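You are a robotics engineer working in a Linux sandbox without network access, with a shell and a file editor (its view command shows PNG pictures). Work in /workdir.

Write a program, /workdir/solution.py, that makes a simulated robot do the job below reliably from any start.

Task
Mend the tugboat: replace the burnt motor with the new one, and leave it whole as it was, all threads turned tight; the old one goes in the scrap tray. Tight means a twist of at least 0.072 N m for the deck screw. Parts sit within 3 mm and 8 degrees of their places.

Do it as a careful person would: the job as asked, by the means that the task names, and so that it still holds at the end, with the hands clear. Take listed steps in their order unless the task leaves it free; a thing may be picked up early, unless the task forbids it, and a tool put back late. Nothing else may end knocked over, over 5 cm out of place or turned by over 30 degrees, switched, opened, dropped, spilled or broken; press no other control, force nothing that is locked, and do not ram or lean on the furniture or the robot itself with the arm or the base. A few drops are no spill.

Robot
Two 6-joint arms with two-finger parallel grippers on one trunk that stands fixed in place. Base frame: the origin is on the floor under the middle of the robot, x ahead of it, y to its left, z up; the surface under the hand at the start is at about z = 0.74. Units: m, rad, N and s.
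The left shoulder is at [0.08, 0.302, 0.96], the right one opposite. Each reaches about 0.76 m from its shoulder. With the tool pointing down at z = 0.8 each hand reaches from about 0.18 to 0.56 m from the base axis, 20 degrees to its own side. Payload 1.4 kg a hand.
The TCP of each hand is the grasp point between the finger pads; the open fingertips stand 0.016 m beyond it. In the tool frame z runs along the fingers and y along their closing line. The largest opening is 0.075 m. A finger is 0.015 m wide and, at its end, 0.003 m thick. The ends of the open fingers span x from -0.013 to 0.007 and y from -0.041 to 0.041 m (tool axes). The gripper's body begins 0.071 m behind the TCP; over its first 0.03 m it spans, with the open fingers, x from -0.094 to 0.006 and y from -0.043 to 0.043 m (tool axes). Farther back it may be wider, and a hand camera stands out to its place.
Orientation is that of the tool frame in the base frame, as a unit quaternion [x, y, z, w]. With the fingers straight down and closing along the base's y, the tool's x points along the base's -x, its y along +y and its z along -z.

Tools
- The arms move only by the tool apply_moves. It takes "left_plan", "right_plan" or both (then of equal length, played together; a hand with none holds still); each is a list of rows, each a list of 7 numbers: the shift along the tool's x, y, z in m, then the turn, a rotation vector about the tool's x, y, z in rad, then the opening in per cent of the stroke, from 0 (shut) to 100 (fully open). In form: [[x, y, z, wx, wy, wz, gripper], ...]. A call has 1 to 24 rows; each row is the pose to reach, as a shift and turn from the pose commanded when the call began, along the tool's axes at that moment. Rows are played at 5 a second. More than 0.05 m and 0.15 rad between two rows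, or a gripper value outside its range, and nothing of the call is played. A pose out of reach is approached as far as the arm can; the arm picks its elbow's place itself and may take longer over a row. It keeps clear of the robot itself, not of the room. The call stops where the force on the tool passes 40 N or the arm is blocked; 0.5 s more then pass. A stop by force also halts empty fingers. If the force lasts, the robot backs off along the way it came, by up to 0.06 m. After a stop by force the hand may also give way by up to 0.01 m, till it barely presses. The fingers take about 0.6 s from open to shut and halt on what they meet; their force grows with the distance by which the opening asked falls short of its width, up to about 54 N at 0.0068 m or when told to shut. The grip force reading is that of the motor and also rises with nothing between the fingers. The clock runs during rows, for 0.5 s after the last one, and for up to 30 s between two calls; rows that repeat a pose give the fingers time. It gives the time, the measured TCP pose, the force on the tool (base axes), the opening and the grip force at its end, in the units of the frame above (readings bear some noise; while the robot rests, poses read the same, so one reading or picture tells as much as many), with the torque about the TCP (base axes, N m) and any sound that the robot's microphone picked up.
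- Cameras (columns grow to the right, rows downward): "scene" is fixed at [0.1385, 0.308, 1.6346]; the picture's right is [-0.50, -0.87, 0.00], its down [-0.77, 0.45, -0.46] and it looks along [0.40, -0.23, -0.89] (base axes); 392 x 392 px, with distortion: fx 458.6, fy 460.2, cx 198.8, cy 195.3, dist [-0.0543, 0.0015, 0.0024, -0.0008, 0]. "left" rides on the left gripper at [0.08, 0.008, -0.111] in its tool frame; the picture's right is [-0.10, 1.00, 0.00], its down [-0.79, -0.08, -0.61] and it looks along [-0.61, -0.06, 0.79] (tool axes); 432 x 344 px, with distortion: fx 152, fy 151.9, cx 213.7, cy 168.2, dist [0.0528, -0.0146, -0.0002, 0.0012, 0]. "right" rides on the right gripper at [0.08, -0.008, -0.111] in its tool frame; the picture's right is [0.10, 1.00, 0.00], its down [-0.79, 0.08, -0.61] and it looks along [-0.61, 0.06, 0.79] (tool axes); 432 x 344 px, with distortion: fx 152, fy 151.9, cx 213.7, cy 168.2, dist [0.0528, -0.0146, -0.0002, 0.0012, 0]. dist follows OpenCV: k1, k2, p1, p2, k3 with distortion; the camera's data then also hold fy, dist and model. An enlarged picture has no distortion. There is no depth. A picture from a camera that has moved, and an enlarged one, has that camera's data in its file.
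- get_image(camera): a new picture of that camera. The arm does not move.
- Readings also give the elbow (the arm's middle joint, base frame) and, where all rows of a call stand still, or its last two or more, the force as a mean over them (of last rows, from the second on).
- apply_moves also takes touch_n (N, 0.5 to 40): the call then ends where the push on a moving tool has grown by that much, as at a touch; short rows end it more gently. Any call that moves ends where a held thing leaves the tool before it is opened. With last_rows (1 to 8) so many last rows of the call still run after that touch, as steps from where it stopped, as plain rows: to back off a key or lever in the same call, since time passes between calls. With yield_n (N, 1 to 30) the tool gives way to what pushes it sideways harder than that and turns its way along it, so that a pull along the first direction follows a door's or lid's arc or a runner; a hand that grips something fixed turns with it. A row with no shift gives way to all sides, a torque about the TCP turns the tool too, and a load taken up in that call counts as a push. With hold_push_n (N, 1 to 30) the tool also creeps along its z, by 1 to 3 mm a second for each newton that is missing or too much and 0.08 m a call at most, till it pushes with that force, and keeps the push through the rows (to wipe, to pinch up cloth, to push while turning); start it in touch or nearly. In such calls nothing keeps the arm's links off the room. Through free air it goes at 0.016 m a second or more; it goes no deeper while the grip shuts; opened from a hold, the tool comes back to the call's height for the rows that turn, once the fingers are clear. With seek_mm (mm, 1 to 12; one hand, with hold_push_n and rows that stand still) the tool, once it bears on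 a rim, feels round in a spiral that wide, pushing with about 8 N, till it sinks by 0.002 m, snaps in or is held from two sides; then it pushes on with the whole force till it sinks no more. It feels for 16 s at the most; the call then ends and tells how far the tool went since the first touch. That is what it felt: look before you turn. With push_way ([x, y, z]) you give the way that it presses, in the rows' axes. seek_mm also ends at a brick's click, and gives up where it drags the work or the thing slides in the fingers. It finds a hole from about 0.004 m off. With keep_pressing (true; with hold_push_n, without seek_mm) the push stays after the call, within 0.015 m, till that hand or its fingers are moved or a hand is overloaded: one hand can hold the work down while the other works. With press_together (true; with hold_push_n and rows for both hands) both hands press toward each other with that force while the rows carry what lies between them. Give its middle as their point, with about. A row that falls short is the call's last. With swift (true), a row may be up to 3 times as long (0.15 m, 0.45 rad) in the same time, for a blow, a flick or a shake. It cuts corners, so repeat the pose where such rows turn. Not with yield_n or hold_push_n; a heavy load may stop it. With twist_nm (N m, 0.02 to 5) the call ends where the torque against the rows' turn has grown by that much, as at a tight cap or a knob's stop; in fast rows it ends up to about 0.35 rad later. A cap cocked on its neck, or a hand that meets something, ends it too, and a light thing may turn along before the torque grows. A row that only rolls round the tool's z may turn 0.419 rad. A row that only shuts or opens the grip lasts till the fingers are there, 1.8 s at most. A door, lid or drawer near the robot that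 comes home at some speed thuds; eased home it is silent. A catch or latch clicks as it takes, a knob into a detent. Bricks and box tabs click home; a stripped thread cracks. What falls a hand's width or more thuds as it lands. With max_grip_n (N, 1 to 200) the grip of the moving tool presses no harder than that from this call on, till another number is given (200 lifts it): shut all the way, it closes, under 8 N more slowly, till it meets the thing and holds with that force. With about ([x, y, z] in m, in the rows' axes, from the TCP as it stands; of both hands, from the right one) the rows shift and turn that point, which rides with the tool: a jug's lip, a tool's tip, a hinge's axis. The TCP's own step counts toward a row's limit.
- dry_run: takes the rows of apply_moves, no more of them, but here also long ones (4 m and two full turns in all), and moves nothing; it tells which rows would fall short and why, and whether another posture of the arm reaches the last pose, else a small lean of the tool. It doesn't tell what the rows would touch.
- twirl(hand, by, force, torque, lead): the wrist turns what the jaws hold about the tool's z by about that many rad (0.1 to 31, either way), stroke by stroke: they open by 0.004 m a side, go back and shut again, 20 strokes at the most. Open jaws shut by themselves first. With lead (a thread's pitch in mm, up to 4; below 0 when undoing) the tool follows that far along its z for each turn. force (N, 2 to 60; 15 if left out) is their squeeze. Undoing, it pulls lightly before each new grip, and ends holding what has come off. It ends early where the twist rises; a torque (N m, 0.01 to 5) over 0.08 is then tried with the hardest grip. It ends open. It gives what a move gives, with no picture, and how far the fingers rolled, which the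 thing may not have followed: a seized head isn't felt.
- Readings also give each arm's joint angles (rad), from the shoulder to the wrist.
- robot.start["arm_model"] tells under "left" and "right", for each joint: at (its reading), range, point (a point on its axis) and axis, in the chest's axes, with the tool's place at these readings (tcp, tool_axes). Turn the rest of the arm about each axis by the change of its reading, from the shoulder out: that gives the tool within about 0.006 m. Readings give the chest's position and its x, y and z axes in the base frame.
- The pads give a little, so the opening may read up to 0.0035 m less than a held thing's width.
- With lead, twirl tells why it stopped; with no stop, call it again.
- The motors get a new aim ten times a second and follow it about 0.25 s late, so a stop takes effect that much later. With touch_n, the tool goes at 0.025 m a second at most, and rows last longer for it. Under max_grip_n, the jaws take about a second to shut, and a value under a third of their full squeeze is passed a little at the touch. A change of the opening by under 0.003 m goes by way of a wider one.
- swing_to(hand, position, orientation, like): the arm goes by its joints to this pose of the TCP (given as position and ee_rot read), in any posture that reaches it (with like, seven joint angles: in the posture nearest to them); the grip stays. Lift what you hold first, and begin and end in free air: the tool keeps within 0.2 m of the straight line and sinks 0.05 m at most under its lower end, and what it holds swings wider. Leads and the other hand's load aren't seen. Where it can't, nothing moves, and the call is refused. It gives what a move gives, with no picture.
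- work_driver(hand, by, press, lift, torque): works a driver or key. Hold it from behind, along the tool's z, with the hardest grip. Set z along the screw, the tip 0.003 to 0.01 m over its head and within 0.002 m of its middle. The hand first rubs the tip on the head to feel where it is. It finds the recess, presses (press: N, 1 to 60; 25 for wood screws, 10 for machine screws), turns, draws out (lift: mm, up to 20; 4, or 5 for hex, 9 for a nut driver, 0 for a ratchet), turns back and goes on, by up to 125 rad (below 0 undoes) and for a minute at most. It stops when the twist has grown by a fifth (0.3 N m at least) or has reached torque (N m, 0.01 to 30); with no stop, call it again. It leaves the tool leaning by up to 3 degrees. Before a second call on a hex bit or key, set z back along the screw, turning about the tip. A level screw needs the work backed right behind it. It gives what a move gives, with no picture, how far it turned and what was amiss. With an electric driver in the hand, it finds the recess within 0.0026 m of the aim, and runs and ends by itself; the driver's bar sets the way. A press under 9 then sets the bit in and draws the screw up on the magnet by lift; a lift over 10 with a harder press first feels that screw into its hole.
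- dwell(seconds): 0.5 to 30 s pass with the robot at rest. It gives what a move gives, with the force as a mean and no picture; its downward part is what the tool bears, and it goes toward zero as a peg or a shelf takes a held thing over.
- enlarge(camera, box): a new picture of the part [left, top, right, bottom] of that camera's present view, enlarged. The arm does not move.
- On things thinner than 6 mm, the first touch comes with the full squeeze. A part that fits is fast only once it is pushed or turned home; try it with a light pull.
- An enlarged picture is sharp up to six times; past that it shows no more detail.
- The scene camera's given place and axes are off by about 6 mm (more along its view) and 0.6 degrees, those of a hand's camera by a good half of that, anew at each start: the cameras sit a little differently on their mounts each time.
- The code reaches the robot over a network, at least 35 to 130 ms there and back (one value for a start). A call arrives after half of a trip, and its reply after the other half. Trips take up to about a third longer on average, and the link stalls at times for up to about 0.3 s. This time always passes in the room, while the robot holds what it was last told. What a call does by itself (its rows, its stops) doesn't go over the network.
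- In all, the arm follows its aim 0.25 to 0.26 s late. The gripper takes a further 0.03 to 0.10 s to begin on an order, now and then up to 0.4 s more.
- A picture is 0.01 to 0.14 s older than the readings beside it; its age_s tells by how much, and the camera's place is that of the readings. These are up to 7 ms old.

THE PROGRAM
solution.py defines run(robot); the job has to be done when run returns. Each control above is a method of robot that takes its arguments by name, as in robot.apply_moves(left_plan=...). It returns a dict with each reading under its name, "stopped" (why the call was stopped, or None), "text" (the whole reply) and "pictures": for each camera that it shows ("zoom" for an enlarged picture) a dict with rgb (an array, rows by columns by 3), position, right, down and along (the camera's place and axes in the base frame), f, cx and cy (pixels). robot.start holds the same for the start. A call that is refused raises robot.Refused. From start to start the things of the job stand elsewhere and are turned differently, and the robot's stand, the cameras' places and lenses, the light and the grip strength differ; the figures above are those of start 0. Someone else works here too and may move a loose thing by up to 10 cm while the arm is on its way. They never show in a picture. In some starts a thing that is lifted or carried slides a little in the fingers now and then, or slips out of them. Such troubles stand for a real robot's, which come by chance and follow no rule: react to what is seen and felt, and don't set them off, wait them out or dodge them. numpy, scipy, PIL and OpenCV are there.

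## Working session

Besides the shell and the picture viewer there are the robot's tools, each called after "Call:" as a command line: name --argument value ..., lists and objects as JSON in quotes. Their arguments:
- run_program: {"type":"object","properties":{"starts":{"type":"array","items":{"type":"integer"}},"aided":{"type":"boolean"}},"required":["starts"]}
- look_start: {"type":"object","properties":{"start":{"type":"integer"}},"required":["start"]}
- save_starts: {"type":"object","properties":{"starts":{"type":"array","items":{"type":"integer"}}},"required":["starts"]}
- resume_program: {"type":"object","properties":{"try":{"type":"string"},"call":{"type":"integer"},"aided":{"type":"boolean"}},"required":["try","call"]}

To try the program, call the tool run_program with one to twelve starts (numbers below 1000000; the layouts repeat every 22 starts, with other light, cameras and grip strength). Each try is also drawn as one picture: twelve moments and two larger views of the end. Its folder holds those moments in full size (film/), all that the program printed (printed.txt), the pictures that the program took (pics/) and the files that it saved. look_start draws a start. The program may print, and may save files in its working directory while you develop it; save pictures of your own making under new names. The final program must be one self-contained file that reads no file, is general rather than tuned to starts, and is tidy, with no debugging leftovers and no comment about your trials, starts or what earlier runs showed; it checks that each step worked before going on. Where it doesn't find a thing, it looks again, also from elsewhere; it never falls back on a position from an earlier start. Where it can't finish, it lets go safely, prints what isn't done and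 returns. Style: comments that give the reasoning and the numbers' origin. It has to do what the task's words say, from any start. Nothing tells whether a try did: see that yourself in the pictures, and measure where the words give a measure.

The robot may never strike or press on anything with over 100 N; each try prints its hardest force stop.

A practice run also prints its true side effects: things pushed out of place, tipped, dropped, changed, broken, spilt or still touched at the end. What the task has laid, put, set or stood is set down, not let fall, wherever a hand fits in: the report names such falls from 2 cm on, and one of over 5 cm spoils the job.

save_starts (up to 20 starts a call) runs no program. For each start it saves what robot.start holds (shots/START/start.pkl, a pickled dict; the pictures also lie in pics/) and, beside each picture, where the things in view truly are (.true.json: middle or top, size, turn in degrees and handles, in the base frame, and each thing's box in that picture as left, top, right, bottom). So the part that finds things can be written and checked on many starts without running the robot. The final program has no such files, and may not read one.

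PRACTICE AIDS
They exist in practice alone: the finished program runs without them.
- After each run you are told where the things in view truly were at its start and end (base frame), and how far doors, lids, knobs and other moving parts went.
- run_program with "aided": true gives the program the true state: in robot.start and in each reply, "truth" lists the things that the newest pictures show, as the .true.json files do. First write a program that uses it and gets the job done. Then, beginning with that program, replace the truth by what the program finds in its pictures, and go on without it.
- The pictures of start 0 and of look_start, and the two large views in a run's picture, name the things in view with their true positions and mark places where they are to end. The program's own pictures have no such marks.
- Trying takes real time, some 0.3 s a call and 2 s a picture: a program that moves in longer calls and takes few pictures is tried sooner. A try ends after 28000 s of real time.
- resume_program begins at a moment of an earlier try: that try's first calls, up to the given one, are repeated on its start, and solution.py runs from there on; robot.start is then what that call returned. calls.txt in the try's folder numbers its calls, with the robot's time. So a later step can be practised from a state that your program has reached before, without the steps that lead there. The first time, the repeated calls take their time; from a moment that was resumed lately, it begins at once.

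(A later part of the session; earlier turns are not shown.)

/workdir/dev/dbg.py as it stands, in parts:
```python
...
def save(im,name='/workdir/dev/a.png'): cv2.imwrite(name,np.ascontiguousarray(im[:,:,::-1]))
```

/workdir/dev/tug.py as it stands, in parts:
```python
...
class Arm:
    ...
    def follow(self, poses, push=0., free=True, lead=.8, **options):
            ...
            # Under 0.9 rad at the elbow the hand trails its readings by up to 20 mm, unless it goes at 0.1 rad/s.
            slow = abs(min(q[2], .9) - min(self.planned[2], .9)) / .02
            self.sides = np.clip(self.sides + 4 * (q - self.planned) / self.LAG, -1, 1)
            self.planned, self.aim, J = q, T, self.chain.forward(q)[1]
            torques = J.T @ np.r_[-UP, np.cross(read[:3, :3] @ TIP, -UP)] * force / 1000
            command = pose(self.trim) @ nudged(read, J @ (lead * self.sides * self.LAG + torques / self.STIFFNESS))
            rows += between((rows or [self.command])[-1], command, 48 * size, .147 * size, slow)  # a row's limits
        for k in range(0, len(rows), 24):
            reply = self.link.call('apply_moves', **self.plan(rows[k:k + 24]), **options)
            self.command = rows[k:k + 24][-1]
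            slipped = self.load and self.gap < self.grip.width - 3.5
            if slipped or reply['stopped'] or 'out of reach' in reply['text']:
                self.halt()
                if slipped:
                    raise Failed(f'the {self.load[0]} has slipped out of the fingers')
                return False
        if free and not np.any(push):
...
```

View /workdir/runs/068_start75/film.png

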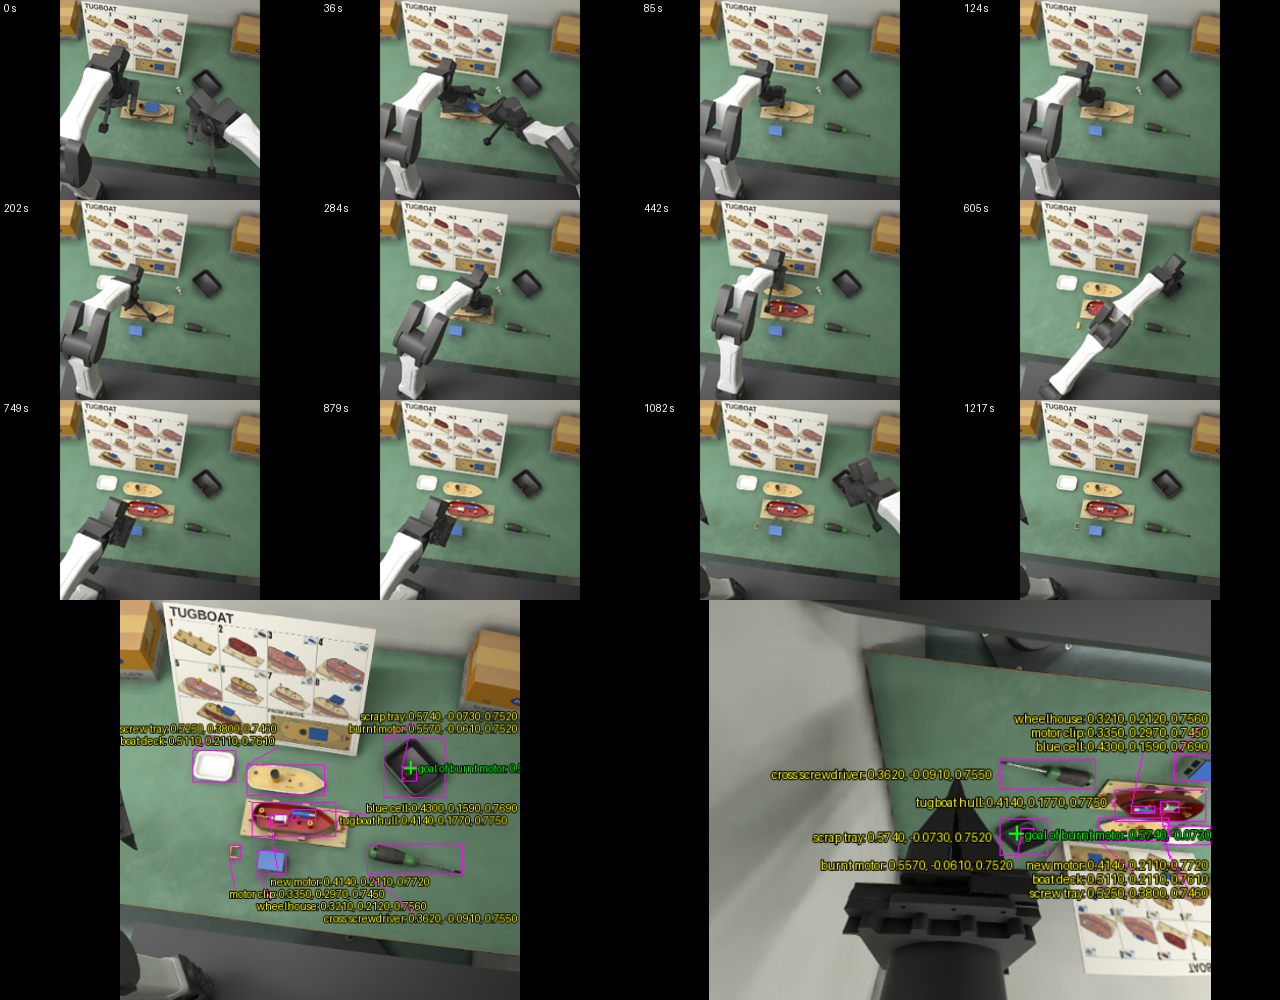

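```bash
cd /workdir; sed -n '330,470p' runs/068_start75/calls.txt | sed 's/apply_moves/mv/; s/enlarge/PIC/; s/dry_run/dry/' | tr '\n' ';'; echo; ls runs/068_start75/pics | grep -E '^(3[3-9]|4[0-6])[0-9]_' | tr '\n' ' '; cat dev/mont.py
```

```text
330 555.4 s PIC;331 555.8 s PIC;332 556.5 s dry;333 557.5 s mv;334 560.1 s mv;335 561.2 s mv;336 562.4 s mv;337 563.6 s mv;338 564.4 s mv;339 565.5 s mv;340 567.7 s mv;341 569.3 s dry;342 570.2 s mv;343 570.3 s PIC;344 570.8 s PIC;345 572.0 s mv;346 573.4 s mv;347 573.5 s PIC;348 575.2 s mv;349 577.0 s mv;350 579.0 s mv;351 581.1 s mv;352 581.2 s PIC;353 581.6 s dry;354 587.0 s mv;355 592.4 s mv;356 593.4 s mv;357 593.4 s PIC;358 593.5 s PIC;359 593.6 s PIC;360 595.5 s mv;361 597.9 s mv;362 599.0 s mv;363 600.2 s mv;364 601.4 s mv;365 602.1 s mv;366 603.3 s mv;367 605.5 s mv;368 605.7 s dry;369 609.5 s mv;370 609.6 s PIC;371 609.9 s PIC;372 611.2 s mv;373 612.6 s mv;374 612.7 s PIC;375 614.6 s mv;376 616.4 s mv;377 618.5 s mv;378 620.7 s mv;379 620.8 s PIC;380 621.5 s dry;381 626.9 s mv;382 632.1 s mv;383 632.1 s PIC;384 632.6 s PIC;385 634.7 s mv;386 634.8 s PIC;387 636.5 s mv;388 637.6 s mv;389 639.0 s mv;390 640.6 s mv;391 641.5 s mv;392 642.6 s mv;393 643.8 s mv;394 644.5 s mv;395 644.7 s PIC;396 645.2 s PIC;397 647.4 s mv;398 649.6 s mv;399 649.6 s PIC;400 650.4 s PIC;401 650.8 s dry;402 656.2 s mv;403 661.2 s mv;404 661.3 s PIC;405 662.0 s PIC;406 662.2 s PIC;407 662.5 s PIC;408 662.9 s PIC;409 663.2 s PIC;410 663.7 s PIC;411 664.0 s PIC;412 664.5 s PIC;413 665.0 s PIC;414 665.4 s PIC;415 665.8 s PIC;416 666.3 s PIC;417 666.7 s PIC;418 667.2 s dry;419 672.1 s mv;420 672.1 s PIC;421 672.7 s PIC;422 673.2 s PIC;423 673.6 s PIC;424 674.0 s PIC;425 674.4 s PIC;426 674.9 s PIC;427 675.4 s dry;428 677.3 s mv;429 677.4 s PIC;430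 678.1 s PIC;431 678.5 s PIC;432 678.9 s PIC;433 679.3 s PIC;434 679.7 s PIC;435 680.0 s PIC;436 680.6 s dry;437 683.3 s mv;438 683.5 s dry;439 686.1 s mv;440 686.1 s PIC;441 686.4 s PIC;442 687.0 s PIC;443 687.3 s PIC;444 687.7 s PIC;445 688.1 s PIC;446 688.5 s PIC;447 689.0 s dry;448 691.4 s mv;449 691.4 s PIC;450 692.2 s PIC;451 692.6 s PIC;452 693.0 s PIC;453 693.4 s PIC;454 693.8 s PIC;455 694.2 s PIC;456 694.7 s dry;457 697.7 s mv;458 697.8 s PIC;459 698.3 s PIC;460 698.8 s PIC;461 699.2 s PIC;462 699.6 s PIC;463 699.9 s PIC;464 700.5 s dry;465 702.9 s mv;466 703.0 s PIC;467 703.5 s PIC;468 704.6 s mv;469 706.0 s mv;470 706.1 s PIC;
334_zoom.json 334_zoom.png 336_zoom.json 336_zoom.png 342_zoom.json 342_zoom.png 343_zoom.json 343_zoom.png 347_zoom.json 347_zoom.png 348_zoom.json 348_zoom.png 349_zoom.json 349_zoom.png 362_zoom.json 362_zoom.png 363_zoom.json 363_zoom.png 367_zoom.json 367_zoom.png 372_zoom.json 372_zoom.png 375_zoom.json 375_zoom.png 376_zoom.json 376_zoom.png 377_zoom.json 377_zoom.png 389_zoom.json 389_zoom.png 390_zoom.json 390_zoom.png 394_zoom.json 394_zoom.png 399_zoom.json 399_zoom.png 404_zoom.json 404_zoom.png 405_zoom.json 405_zoom.png 406_zoom.json 406_zoom.png 418_zoom.json 418_zoom.png 419_zoom.json 419_zoom.png 422_zoom.json 422_zoom.png 427_zoom.json 427_zoom.png 431_zoom.json 431_zoom.png 432_zoom.json 432_zoom.png 434_zoom.json 434_zoom.png 444_zoom.json 444_zoom.png 445_zoom.json 445_zoom.png 448_zoom.json 448_zoom.png 449_zoom.json 449_zoom.png 453_zoom.json 453_zoom.png 454_zoom.json 454_zoom.png 455_zoom.json 455_zoom.png 456_zoom.json 456_zoom.png 457_zoom.json 457_zoom.png 458_zoom.json 458_zoom.png 459_zoom.json 459_zoom.png 460_zoom.json 460_zoom.png 461_zoom.json 461_zoom.png 462_zoom.json 462_zoom.png 463_zoom.json 463_zoom.png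 464_zoom.json 464_zoom.png 465_zoom.json 465_zoom.png 466_zoom.json 466_zoom.png import sys
from PIL import Image, ImageDraw
def mont(files,out,cols=4,scale=1.0):
    ims=[Image.open(f).convert('RGB') for f in files]
    ims=[i.resize((int(i.width*scale),int(i.height*scale)),Image.LANCZOS) if scale!=1 else i for i in ims]
    w=max(i.width for i in ims);h=max(i.height for i in ims)
    rows=(len(ims)+cols-1)//cols
    W=Image.new('RGB',(w*cols,h*rows))
    for k,i in enumerate(ims):
        W.paste(i,(w*(k%cols),h*(k//cols)))
        ImageDraw.Draw(W).text((w*(k%cols)+3,h*(k//cols)+3),'/'.join(files[k].split('/')[-3::2]),fill=(255,0,255))
    W.save(out)
if __name__=='__main__':
    mont(sys.argv[4:],sys.argv[1],int(sys.argv[2]),float(sys.argv[3]))
```

```bash
cd /workdir; cat > /tmp/map.py <<'EOF'
import sys,glob,os,re
sys.path.insert(0,'/workdir/dev')
from PIL import Image, ImageDraw
run=sys.argv[1]; want=[int(x) for x in sys.argv[3:]]
pics=sorted(glob.glob(f'runs/{run}/pics/*_zoom.png'),key=lambda p:int(os.path.basename(p).split('_')[0]))
calls=[l.split() for l in open(f'runs/{run}/calls.txt') if 'enlarge' in l]
print(len(pics),len(calls))
m={int(c[0]):(p,c[1]) for c,p in zip(calls,pics)}
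ims=[]
for w in want:
    i=Image.open(m[w][0]).convert('RGB'); i.thumbnail((432,344)); ImageDraw.Draw(i).text((3,3),f'call {w} {m[w][1]}s {os.path.basename(m[w][0])}',fill=(255,0,255)); ims.append(i)
cols=4; W=Image.new('RGB',(432*cols,344*((len(ims)+cols-1)//cols)))
for k,i in enumerate(ims): W.paste(i,(432*(k%cols),344*(k//cols)))
W.save(sys.argv[2])
EOF
python3 /tmp/map.py 068_start75 /tmp/x.png 273 277 278 279 290 358 370 383 384 386 395 399 404 405 406 407
```

```text
603 603
```

View /tmp/x.png

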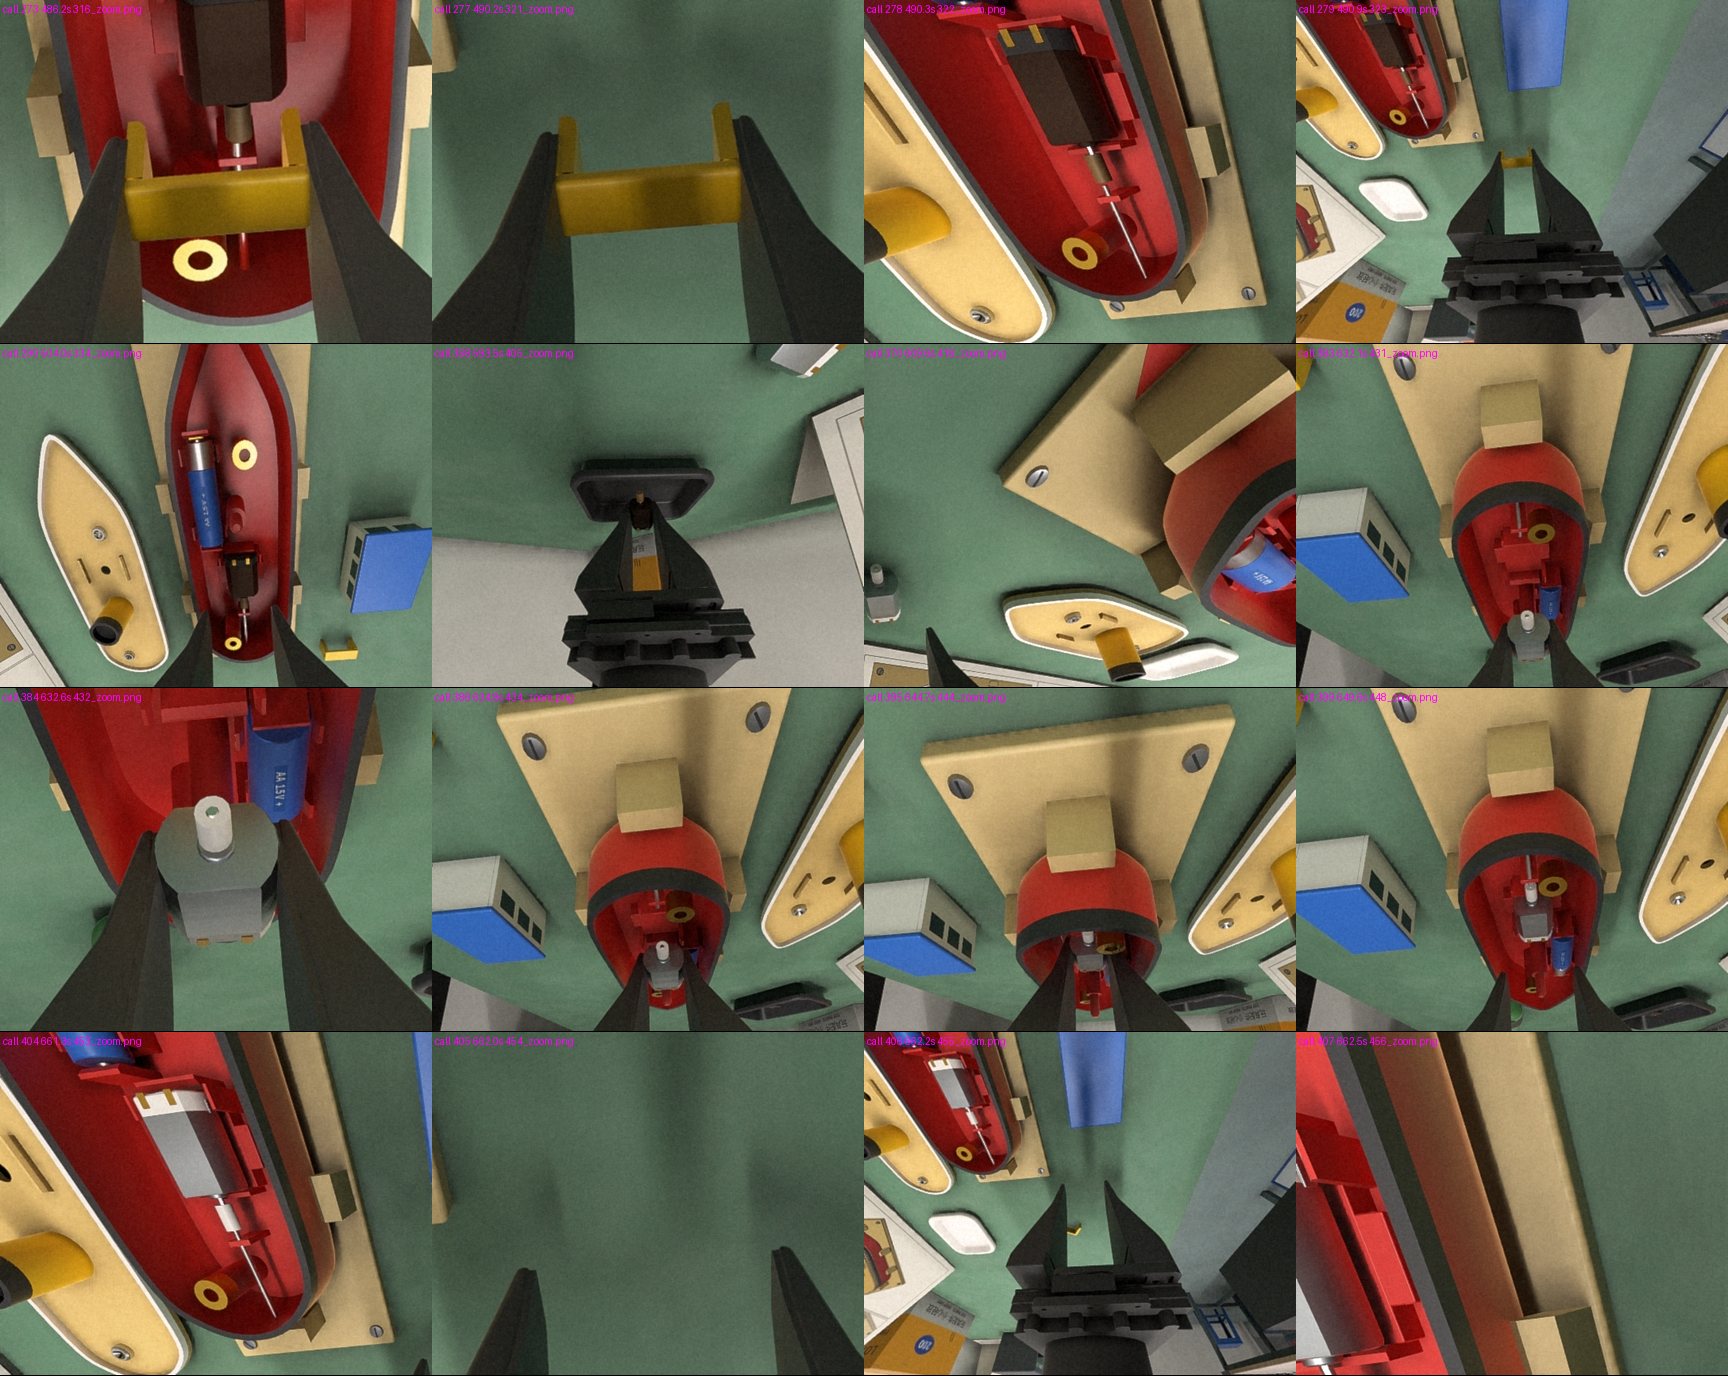

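```bash
cd /workdir; sed -n '464,560p' runs/068_start75/calls.txt | sed 's/apply_moves/mv/; s/enlarge/PIC/; s/dry_run/dry/' | tr '\n' ';'; python3 /tmp/map.py 068_start75 /tmp/x.png 406 408 409 410 411 412 413 420 421 422 458 459 460 466 467 470
```

```text
464 700.5 s dry;465 702.9 s mv;466 703.0 s PIC;467 703.5 s PIC;468 704.6 s mv;469 706.0 s mv;470 706.1 s PIC;471 707.8 s mv;472 709.6 s mv;473 711.4 s mv;474 713.5 s mv;475 713.6 s PIC;476 714.1 s dry;477 718.1 s mv;478 718.2 s PIC;479 718.8 s PIC;480 719.5 s dry;481 722.2 s mv;482 722.3 s PIC;483 722.7 s PIC;484 723.3 s PIC;485 723.7 s dry;486 725.3 s mv;487 727.9 s mv;488 729.0 s mv;489 730.2 s mv;490 731.4 s mv;491 732.5 s mv;492 733.5 s mv;493 734.7 s mv;494 736.9 s mv;495 737.2 s dry;496 738.1 s mv;497 738.2 s PIC;498 738.9 s PIC;499 739.1 s PIC;500 739.3 s PIC;501 739.7 s PIC;502 740.1 s PIC;503 740.4 s PIC;504 740.9 s PIC;505 741.2 s PIC;506 741.9 s PIC;507 742.4 s PIC;508 742.9 s PIC;509 743.2 s PIC;510 743.7 s PIC;511 744.2 s dry;512 749.0 s mv;513 749.1 s PIC;514 749.6 s PIC;515 750.0 s PIC;516 750.4 s PIC;517 750.8 s PIC;518 751.2 s PIC;519 751.6 s PIC;520 752.1 s dry;521 754.1 s mv;522 754.1 s PIC;523 754.8 s PIC;524 755.0 s PIC;525 755.5 s PIC;526 755.7 s PIC;527 756.0 s PIC;528 756.3 s PIC;529 756.7 s dry;530 759.4 s mv;531 759.5 s dry;532 762.1 s mv;533 762.2 s PIC;534 762.4 s PIC;535 762.8 s PIC;536 763.1 s PIC;537 763.3 s PIC;538 763.6 s PIC;539 763.9 s PIC;540 764.5 s dry;541 767.1 s mv;542 767.2 s dry;543 772.0 s mv;544 772.1 s PIC;545 772.7 s PIC;546 772.9 s PIC;547 773.1 s PIC;548 773.5 s PIC;549 773.8 s PIC;550 774.1 s PIC;551 774.5 s PIC;552 774.8 s PIC;553 775.3 s PIC;554 775.7 s PIC;555 776.1 s PIC;556 776.6 s PIC;557 777.0 s PIC;558 777.4 s dry;559 780.6 s mv;560 780.6 s PIC;603 603
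```

View /tmp/x.png

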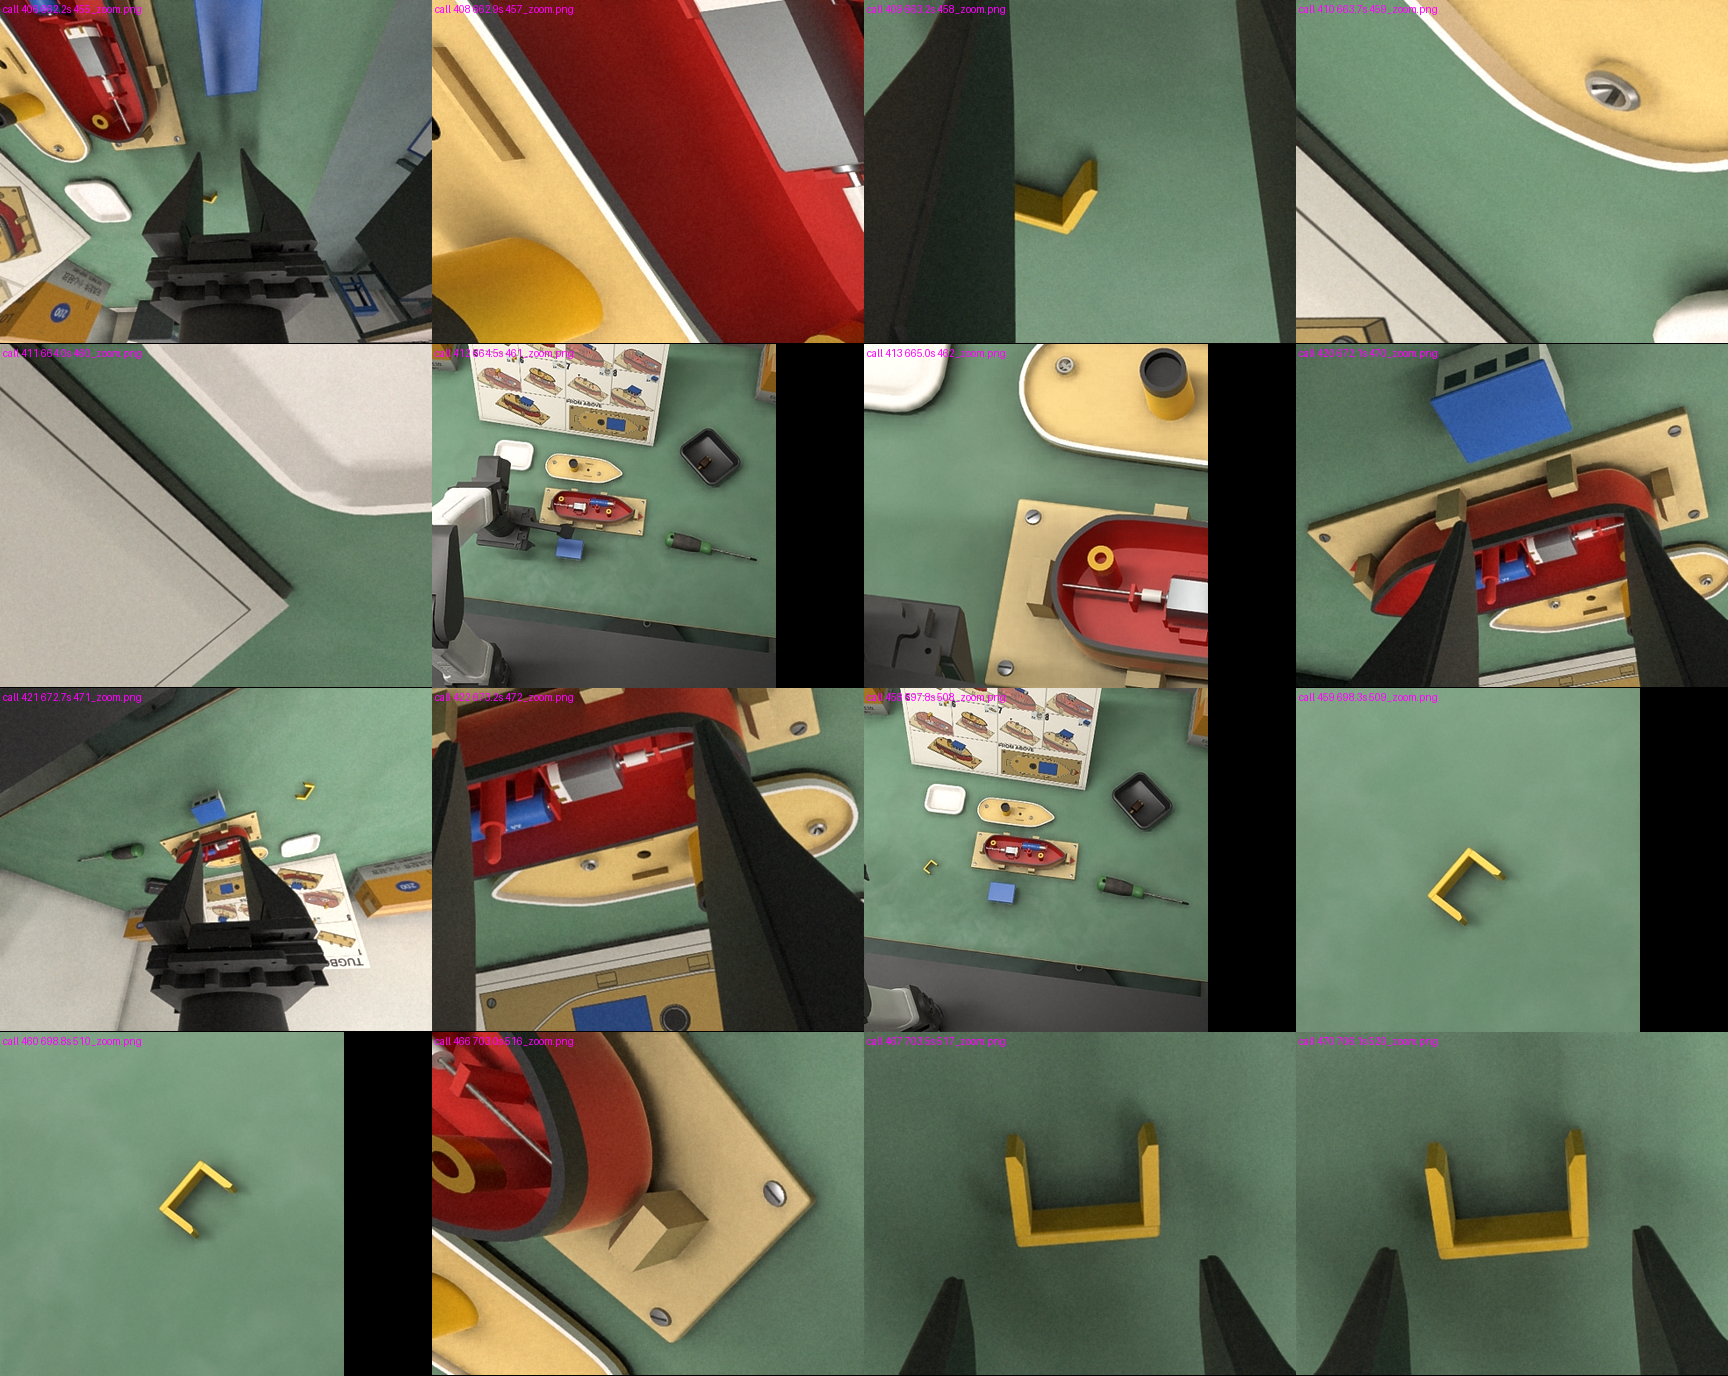

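```bash
cd /workdir/dev; cp -r src /tmp/src_backup_9_v3; sed -n '1,95p' src/b_shapes.py; sed -n '170,181p' src/b_shapes.py; cat ../runs/068_start75/pics/517_zoom.json; cat plan_test.py; ls ../runs/*/snap_7.pkl | tail -30
```

```text
# ------------------------------------------------------------------------------------------------ shapes of the parts
# An edge point is a row of 12 numbers: its place, the direction along the edge, the direction out of the part, and
# weights on red, green and blue whose sum drops from the part to what lies beside it.

WOOD, METAL, WHITE, GREY_ON_RED = (1, -.3, 0), (-.5, -.5, 1), (0, 0, 1), (-1, .5, .5)
BLUE, YELLOW, DARK, GREY_ON_GREEN = (-1, -.3, .8), (.5, .7, -1), (-.4, -.6, -.2), (1.2, -1.3, .7)


def edge(places, along, out, colour):
    return np.hstack([np.broadcast_to(np.asarray(a, float), np.shape(places)) for a in (places, along, out, colour)])


def loop(corners, step):
    """Evenly spaced points round a closed polygon, and the direction of the side that each lies on."""
    sides = np.roll(corners, -1, 0) - corners
    ends = np.cumsum(np.linalg.norm(sides, axis=1))
    n = max(8, int(ends[-1] / step))
    s = (np.arange(n) + .5) / n * ends[-1]
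    k = np.searchsorted(ends, s)
    along = unit(sides[k])
    return corners[k] + sides[k] - along * (ends[k] - s)[:, None], along


def contour(corners, colour, step=3., inward=False):
    """Edge round a level polygon, given anticlockwise."""
    places, along = loop(corners, step)
    return edge(places, along, np.cross(along, UP) * (-1 if inward else 1), colour)


def circle(x, y, z, radius, n=24):
    a = np.arange(n) * 2 * np.pi / n
    return np.c_[x + radius * np.cos(a), y + radius * np.sin(a), np.full(n, z)]


def oblong(half_x, half_y, z):
    return np.array([[half_x, -half_y, z], [half_x, half_y, z], [-half_x, half_y, z], [-half_x, -half_y, z]], float)


def rounded(half_x, half_y, z, radius):
    arcs = circle(0, 0, z, radius, 20) @ rot(UP * np.pi / 20)
    return arcs + np.sign(arcs) * [half_x - radius, half_y - radius, 0]


def box(xs, ys, zs):
    return np.array(list(product(xs, ys, zs)), float)


def post(x, y, radius, bottom, top):
    return np.r_[circle(x, y, bottom, radius), circle(x, y, top, radius)]


def gunwale(z, offset=0.):
    """The boat's outline seen from above: the middle of its 2.4 mm wide rim, moved outward by offset."""
    y = [-88, -84.5, -75.5, -65.5, -55, -48, -40, -30, 0, 30, 55, 65.5, 70.5, 75.5, 80.5, 84.5, 86.5, 88]
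    x = [0, 5.1, 11.6, 17.8, 23.5, 26, 27.6, 28.5, 29.1, 29.1, 28.8, 27.9, 26.7, 24, 19.1, 13.6, 9.1, 0]
    knots = np.c_[x + [-a for a in x[-2::-1]], y + y[-2::-1]]
    s = np.r_[0, np.cumsum(np.linalg.norm(np.diff(knots, axis=0), axis=1))]
    spline = CubicSpline(s, knots, bc_type='periodic')
    s = np.linspace(0, s[-1], 96, endpoint=False)
    return np.c_[spline(s) + offset * unit(spline(s, 1))[:, ::-1] * [1, -1], np.full(len(s), z)]


class Solid:
    """A convex piece of a part. It hides what is behind it; given a colour, its silhouette counts as an edge."""

    def __init__(self, corners, colour=None, step=1.5):
        hull = ConvexHull(corners)
        self.corners, self.planes = corners[hull.vertices], np.unique(hull.equations.round(3), axis=0)
        self.colour, self.step = colour, step

    def crossing(self, points, eye, grow):
        """Where the lines from the points (0) to the eye (1) enter the solid, and whether they meet it at all."""
        slope = (eye - points) @ self.planes[:, :3].T + 1e-9
        s = (grow - points @ self.planes[:, :3].T - self.planes[:, 3]) / slope
        enter = np.where(slope < 0, s, -np.inf).max(1)
        return enter, enter < np.where(slope > 0, s, np.inf).min(1)

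    def silhouette(self, eye):
        rays = self.corners - eye
        axes = np.linalg.svd(rays.mean(0)[None])[2]
        picture = 1000 * rays @ axes[1:].T / (rays @ axes[:1].T)
        places, along = loop(self.corners[cv2.convexHull(picture.astype('f4'), returnPoints=False)[:, 0]], self.step)
        out = unit(np.cross(along, places - eye))
        out *= np.sign(((places - self.corners.mean(0)) * out).sum(1))[:, None]
        return edge(places, along, out, self.colour)


class Shape:
    def __init__(self, edges=(), solids=()):
        self.fixed, self.solids = np.vstack([np.zeros((0, 12)), *edges]), list(solids)
        self.corners = np.vstack([self.fixed[:, :3]] + [s.corners for s in self.solids])

    def edges(self, eye):
        found = [self.fixed]
        for solid in self.solids:
SCREW_CAP = Shape(solids=[Solid(np.r_[circle(0, 0, -1.4, 4.4), circle(0, 0, 0, 3.5)], METAL, 1.)])
# The tray's outer wall mirrors the mat, so only its rim counts.
TRAY = Shape(solids=[Solid(np.r_[rounded(60.5, 50.5, 19, 21), rounded(60.5, 50.5, 22.5, 21),
                                 rounded(58.5, 48.5, 24.5, 19)], (1, -1.7, .7), 4),
                     Solid(np.r_[rounded(56, 46, 19, 17), rounded(52, 43, 0, 15)])])
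TRAY_FLOOR = oblong(48, 38, 4)
SHAPES = {'deck': DECK, 'wheelhouse': WHEELHOUSE, 'clip': CLIP, 'new motor': NEW_MOTOR, 'burnt motor': BURNT_MOTOR,
          'scrap tray': TRAY}
HOME = {'deck': level(0, 0, 44), 'wheelhouse': level(0, -22, 51), 'clip': level(0, 30, 24),
        'new motor': level(0, 28.5, 31.5), 'burnt motor': level(0, 28.5, 31.5)}


{"position": [0.3092, 0.317, 0.9004], "right": [-0.7999, 0.6001, 0.0132], "down": [0.4545, 0.5911, 0.6664], "along": [0.3921, 0.5391, -0.7454], "f": 915.7, "cx": 185.6, "cy": 335.6, "age_s": 0.041}from dbg import *
from offline import *
import traceback
from multiprocessing import Pool
def one(S):
    f=Kin(S); J=Job(f); stub(J,f); t=time.time(); out=f'{S}: '
    J.undo=J.tighten=lambda s: (r:=J.reach_screw(s),J.notes.append([*r,J.lean]) if len(J.notes)<4 else 0,J.hop(s,r[1]),J.hop(s,r[0]),J.rise(J.left)); J.seat_of=lambda a,n: HOME[n]
    J.notes=[]
    ld=J.lay_down
    def lay(arm,T,*a,**k): J.notes.append(f'{arm.name[0]}:{arm.load[0][:5]}({T[0,3]:.0f},{T[1,3]:.0f},{heading(T):.0f})'); return ld(arm,T,*a,**k)
    J.lay_down=lay
    pu=J.pick_up
    def pick(name,arm,grip,a): J.notes.append(f'{arm.name[0]}^{name[:5]}[{hand_yaw(grip.pose)-grip.skew:.0f},{np.degrees(np.arcsin(-grip.pose[2,0])):.0f},{grip.skew}]'); return pu(name,arm,grip,a)
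    J.pick_up=pick
    try:
        for text,g in J.steps(): g()
    except Exception as e: out+=f'FAIL at {text}: {e!r} '+(traceback.format_exc()[-300:] if not isinstance(e,Failed) else '')
    return out+' '.join(str(n if isinstance(n,str) else [int(x) for x in n]) for n in J.notes)+f' rows {f.rows} {time.time()-t:.0f}s'
if __name__=='__main__':
    for r in Pool(2).imap(one,[int(a) for a in sys.argv[1:]] or range(22)): print(r)
../runs/049_start26/snap_7.pkl
../runs/049_start28/snap_7.pkl
../runs/049_start29/snap_7.pkl
../runs/049_start30/snap_7.pkl
../runs/049_start31/snap_7.pkl
../runs/049_start32/snap_7.pkl
../runs/049_start33/snap_7.pkl
../runs/053_start34/snap_7.pkl
../runs/053_start35/snap_7.pkl
../runs/053_start36/snap_7.pkl
../runs/053_start37/snap_7.pkl
../runs/053_start38/snap_7.pkl
../runs/053_start39/snap_7.pkl
../runs/053_start42/snap_7.pkl
../runs/053_start43/snap_7.pkl
../runs/053_start44/snap_7.pkl
../runs/053_start45/snap_7.pkl
../runs/054_start40/snap_7.pkl
../runs/055_start41/snap_7.pkl
../runs/059_start47/snap_7.pkl
../runs/059_start50/snap_7.pkl
../runs/059_start56/snap_7.pkl
../runs/062_start56/snap_7.pkl
../runs/064_start58/snap_7.pkl
../runs/064_start65/snap_7.pkl
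../runs/065_start58/snap_7.pkl
../runs/065_start59/snap_7.pkl
../runs/065_start63/snap_7.pkl
../runs/065_start64/snap_7.pkl
../runs/066_start63/snap_7.pkl
```

```bash
cd /workdir/dev; cat offline.py; cat dbg.py | head -40; sed -n '95,125p' src/b_shapes.py
```

```text
"""fake robot from a saved start: enlarge is emulated by resampling the start picture"""
import sys,pickle,json; sys.path.insert(0,'/workdir/dev')
import numpy as np, cv2
class Fake:
    def __init__(s,n):
        s.start=pickle.load(open(f'/workdir/shots/{n}/start.pkl','rb')); s.truth={}; s.n=0
        for c in ('scene','left','right'):
            for t in json.load(open(f'/workdir/shots/{n}/pics/000_{c}.true.json'))['things']:
                if 'centre' in t: s.truth[t['name']]=t
    def enlarge(s,camera,box):
        s.n+=1
        p=s.start['pictures'][camera]; h,w=p['rgb'].shape[:2]; k=w/(box[2]-box[0])
        K=np.array([[p['f'],0,p['cx']],[0,p['fy'],p['cy']],[0,0,1]]); N=np.array([[p['f']*k,0,(p['cx']-box[0])*k],[0,p['f']*k,(p['cy']-box[1])*k],[0,0,1]])
        m=cv2.initUndistortRectifyMap(K,p['dist'],None,N,(w,h),cv2.CV_32FC1)
        return {'pictures':{'zoom':dict(rgb=cv2.remap(p['rgb'],*m,cv2.INTER_CUBIC),f=N[0,0],cx=N[0,2],cy=N[1,2])}}

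import tug
from tug import *
class Kin(Fake):
    """perfect arms, no physics"""
    class Refused(Exception): pass
    def __init__(s,n):
        super().__init__(n); s.r=dict(s.start); s.rows=0; s.log=[]
        s.chain={a:Chain(s.start['arm_model'][a],pose((0,0,960))) for a in('left','right')}
    def dry_run(s,**k): return {'text':''}
    def apply_moves(s,left_plan=None,right_plan=None,**k):
        r=dict(s.r,text='',stopped=None)
        for a,plan in(('left',left_plan),('right',right_plan)):
            if plan is None: continue
            assert 1<=len(plan)<=24; s.rows+=len(plan)+3
            T0=pose(1000*np.array(r[a+'_position']),Rotation.from_quat(r[a+'_ee_rot']).as_matrix()); q=np.array(r[a+'_joint angles'])[Chain.USED]; P=T0
            for row in plan:
                T=T0@pose(1000*np.array(row[:3]),rot(row[3:6])); m=miss(P,T); P=T
                assert m[0]<58*(3 if k.get('swift') else 1) and m[1]<11*(3 if k.get('swift') else 1),m
                q2=s.chain[a].solve(T,q)
                if q2 is None: r['text']='out of reach'; print('OUT OF REACH'); break
                q=q2
            r[a+'_position']=T[:3,3]/1000; r[a+'_ee_rot']=Rotation.from_matrix(T[:3,:3]).as_quat(); r[a+'_joint angles']=np.insert(q,2,0); r[a+'_finger_gap']=row[6]*.00075
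        s.r=r; return r
def stub(J,f):
    """replace the vision by the truth"""
    b=1000*np.array(f.truth['tugboat hull']['centre'][:2])
    def place(n,z):
        t=f.truth[n]; return level(*(1000*np.array(t['centre'][:2])-b),z,t['yaw']-90)
    def find_stand():
        old=J.link.stand; J.link.stand=level(*b,740); J.hull=np.eye(4)
        for a in(J.left,J.right): a.aim=inv(J.link.stand)@old@a.aim
    def survey():
        c=J.chart; c.seen[:]=True; c.bare[:]=True
        c.bare&=~c.cover(apply(place('cross screwdriver',0),box((-17,17),(-102,102),(0,))),5)
        c.bare&=~c.cover(box((75,145),(159,249),(0,)),3)
        c.bare&=~c.cover(box((max(190,place('new motor',0)[0,3]+35),400),(-230,230),(0,)))
    def find(n):
        if n=='new motor' and n not in J.loose: J.loose[n]=place(n,7.5)@level(0,-4.2,0)
        if n=='scrap tray': J.loose[n]=place(n,0)@level(yaw=90)
    J.find_stand,J.survey,J.find=find_stand,survey,find
    J.look=lambda *a,**k:True
    J.locate=lambda *a,**k:True
    J.check_load=lambda *a,**k:True
    J.chart.add=lambda *a:None
    for a in(J.left,J.right):
        a.calibrate=lambda:None; a.shoot=lambda *a,**k:None
    def close_on(arm,name,grip,where):
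        arm.jaws(grip.width); arm.load,arm.grip=(name,inv(arm.true)@where@level(yaw=grip.skew)),grip; return True
    J.close_on=close_on
    J.offset=lambda *a:(0,0)
    for a in(J.left,J.right): a.press=lambda *a,**k:setattr(J.link,'heard','pop snap')
import sys; sys.path.insert(0,'/workdir/dev')
import tug, numpy as np, cv2, pickle, time, copy
from tug import *
np.set_printoptions(precision=1, suppress=True, linewidth=170)
def draw(v,bodies,s=2,text=''):
    im=cv2.resize(v.rgb,None,fx=s,fy=s,interpolation=cv2.INTER_CUBIC)
    for b in bodies:
        P,goal,n,w=v.matches(b,bodies,2); u=v.pixels(apply(b.T,P))
        for x,g in zip(u,(w>0)&(np.abs(((goal-u)*n).sum(1))<1.5)):
            cv2.circle(im,tuple(int(round(16*((a+.5)*s-.5))) for a in x),14,(0,255,255) if g else (255,0,0),-1,cv2.LINE_AA,4)
    cv2.putText(im,text,(4,im.shape[0]-6),0,.5,(255,0,255),1,cv2.LINE_AA)
    return im
def fmt(e): return '(%.1f %.1f %.1f | %.1f %.1f %.1f)'%(*e[:3],*np.degrees(e[3:]))
def fT(T): return fmt(difference(np.eye(4),T))
def tile(ims,cols):
    h=max(i.shape[0] for i in ims);w=max(i.shape[1] for i in ims);rows=(len(ims)+cols-1)//cols
    W=np.zeros((h*rows,w*cols,3),np.uint8)
    for k,i in enumerate(ims): W[h*(k//cols):h*(k//cols)+i.shape[0],w*(k%cols):w*(k%cols)+i.shape[1]]=i
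    return W
def save(im,name='/workdir/dev/a.png'): cv2.imwrite(name,np.ascontiguousarray(im[:,:,::-1]))
        for solid in self.solids:
            if solid.colour:
                e = solid.silhouette(eye)
                for other in self.solids:  # where two pieces of one colour overlap, no edge shows
                    if other is not solid and other.colour == solid.colour:
                        e = e[~other.crossing(e[:, :3] + .8 * e[:, 6:9], eye, 0)[1]]
                found.append(e)
        return np.vstack(found)

    def hides(self, points, eye, grow):
        hidden = np.zeros(len(points), bool)
        for solid in self.solids:
            enter, met = solid.crossing(points, eye, grow)
            hidden |= met & (enter > 0) & (enter < 1)
        return hidden


def motor_shape(new):
    """Origin in the middle of the body, shaft along y: a 20 mm can with flats 15 mm apart, a cap and a coupling.

    The burnt motor is dark all over. The new one's round sides mirror the mat, so only its top and white ends count.
    """
    def along_y(section, *ys):
        return np.vstack([np.c_[section[:, 0], np.full(len(section), y), section[:, 1]] for y in ys])
    section = circle(0, 0, 0, 9.8, 36).clip([-10, -7.5, 0], [10, 7.5, 0])
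    top, ends = contour(oblong(6.6, 10.5, 7.5) + (0, 2, 0), GREY_ON_GREEN, 1.5), WHITE if new else None
    return Shape([top[top[:, 1] > -8]] if new else [],
                 [Solid(along_y(section, -12.5, -8.5), ends), Solid(along_y(circle(0, 0, 0, 2.5), 16, 24.5), ends, 1.),
                  Solid(along_y(section, -12.5, 12.5), None if new else (-1, -.6, 0))])
```

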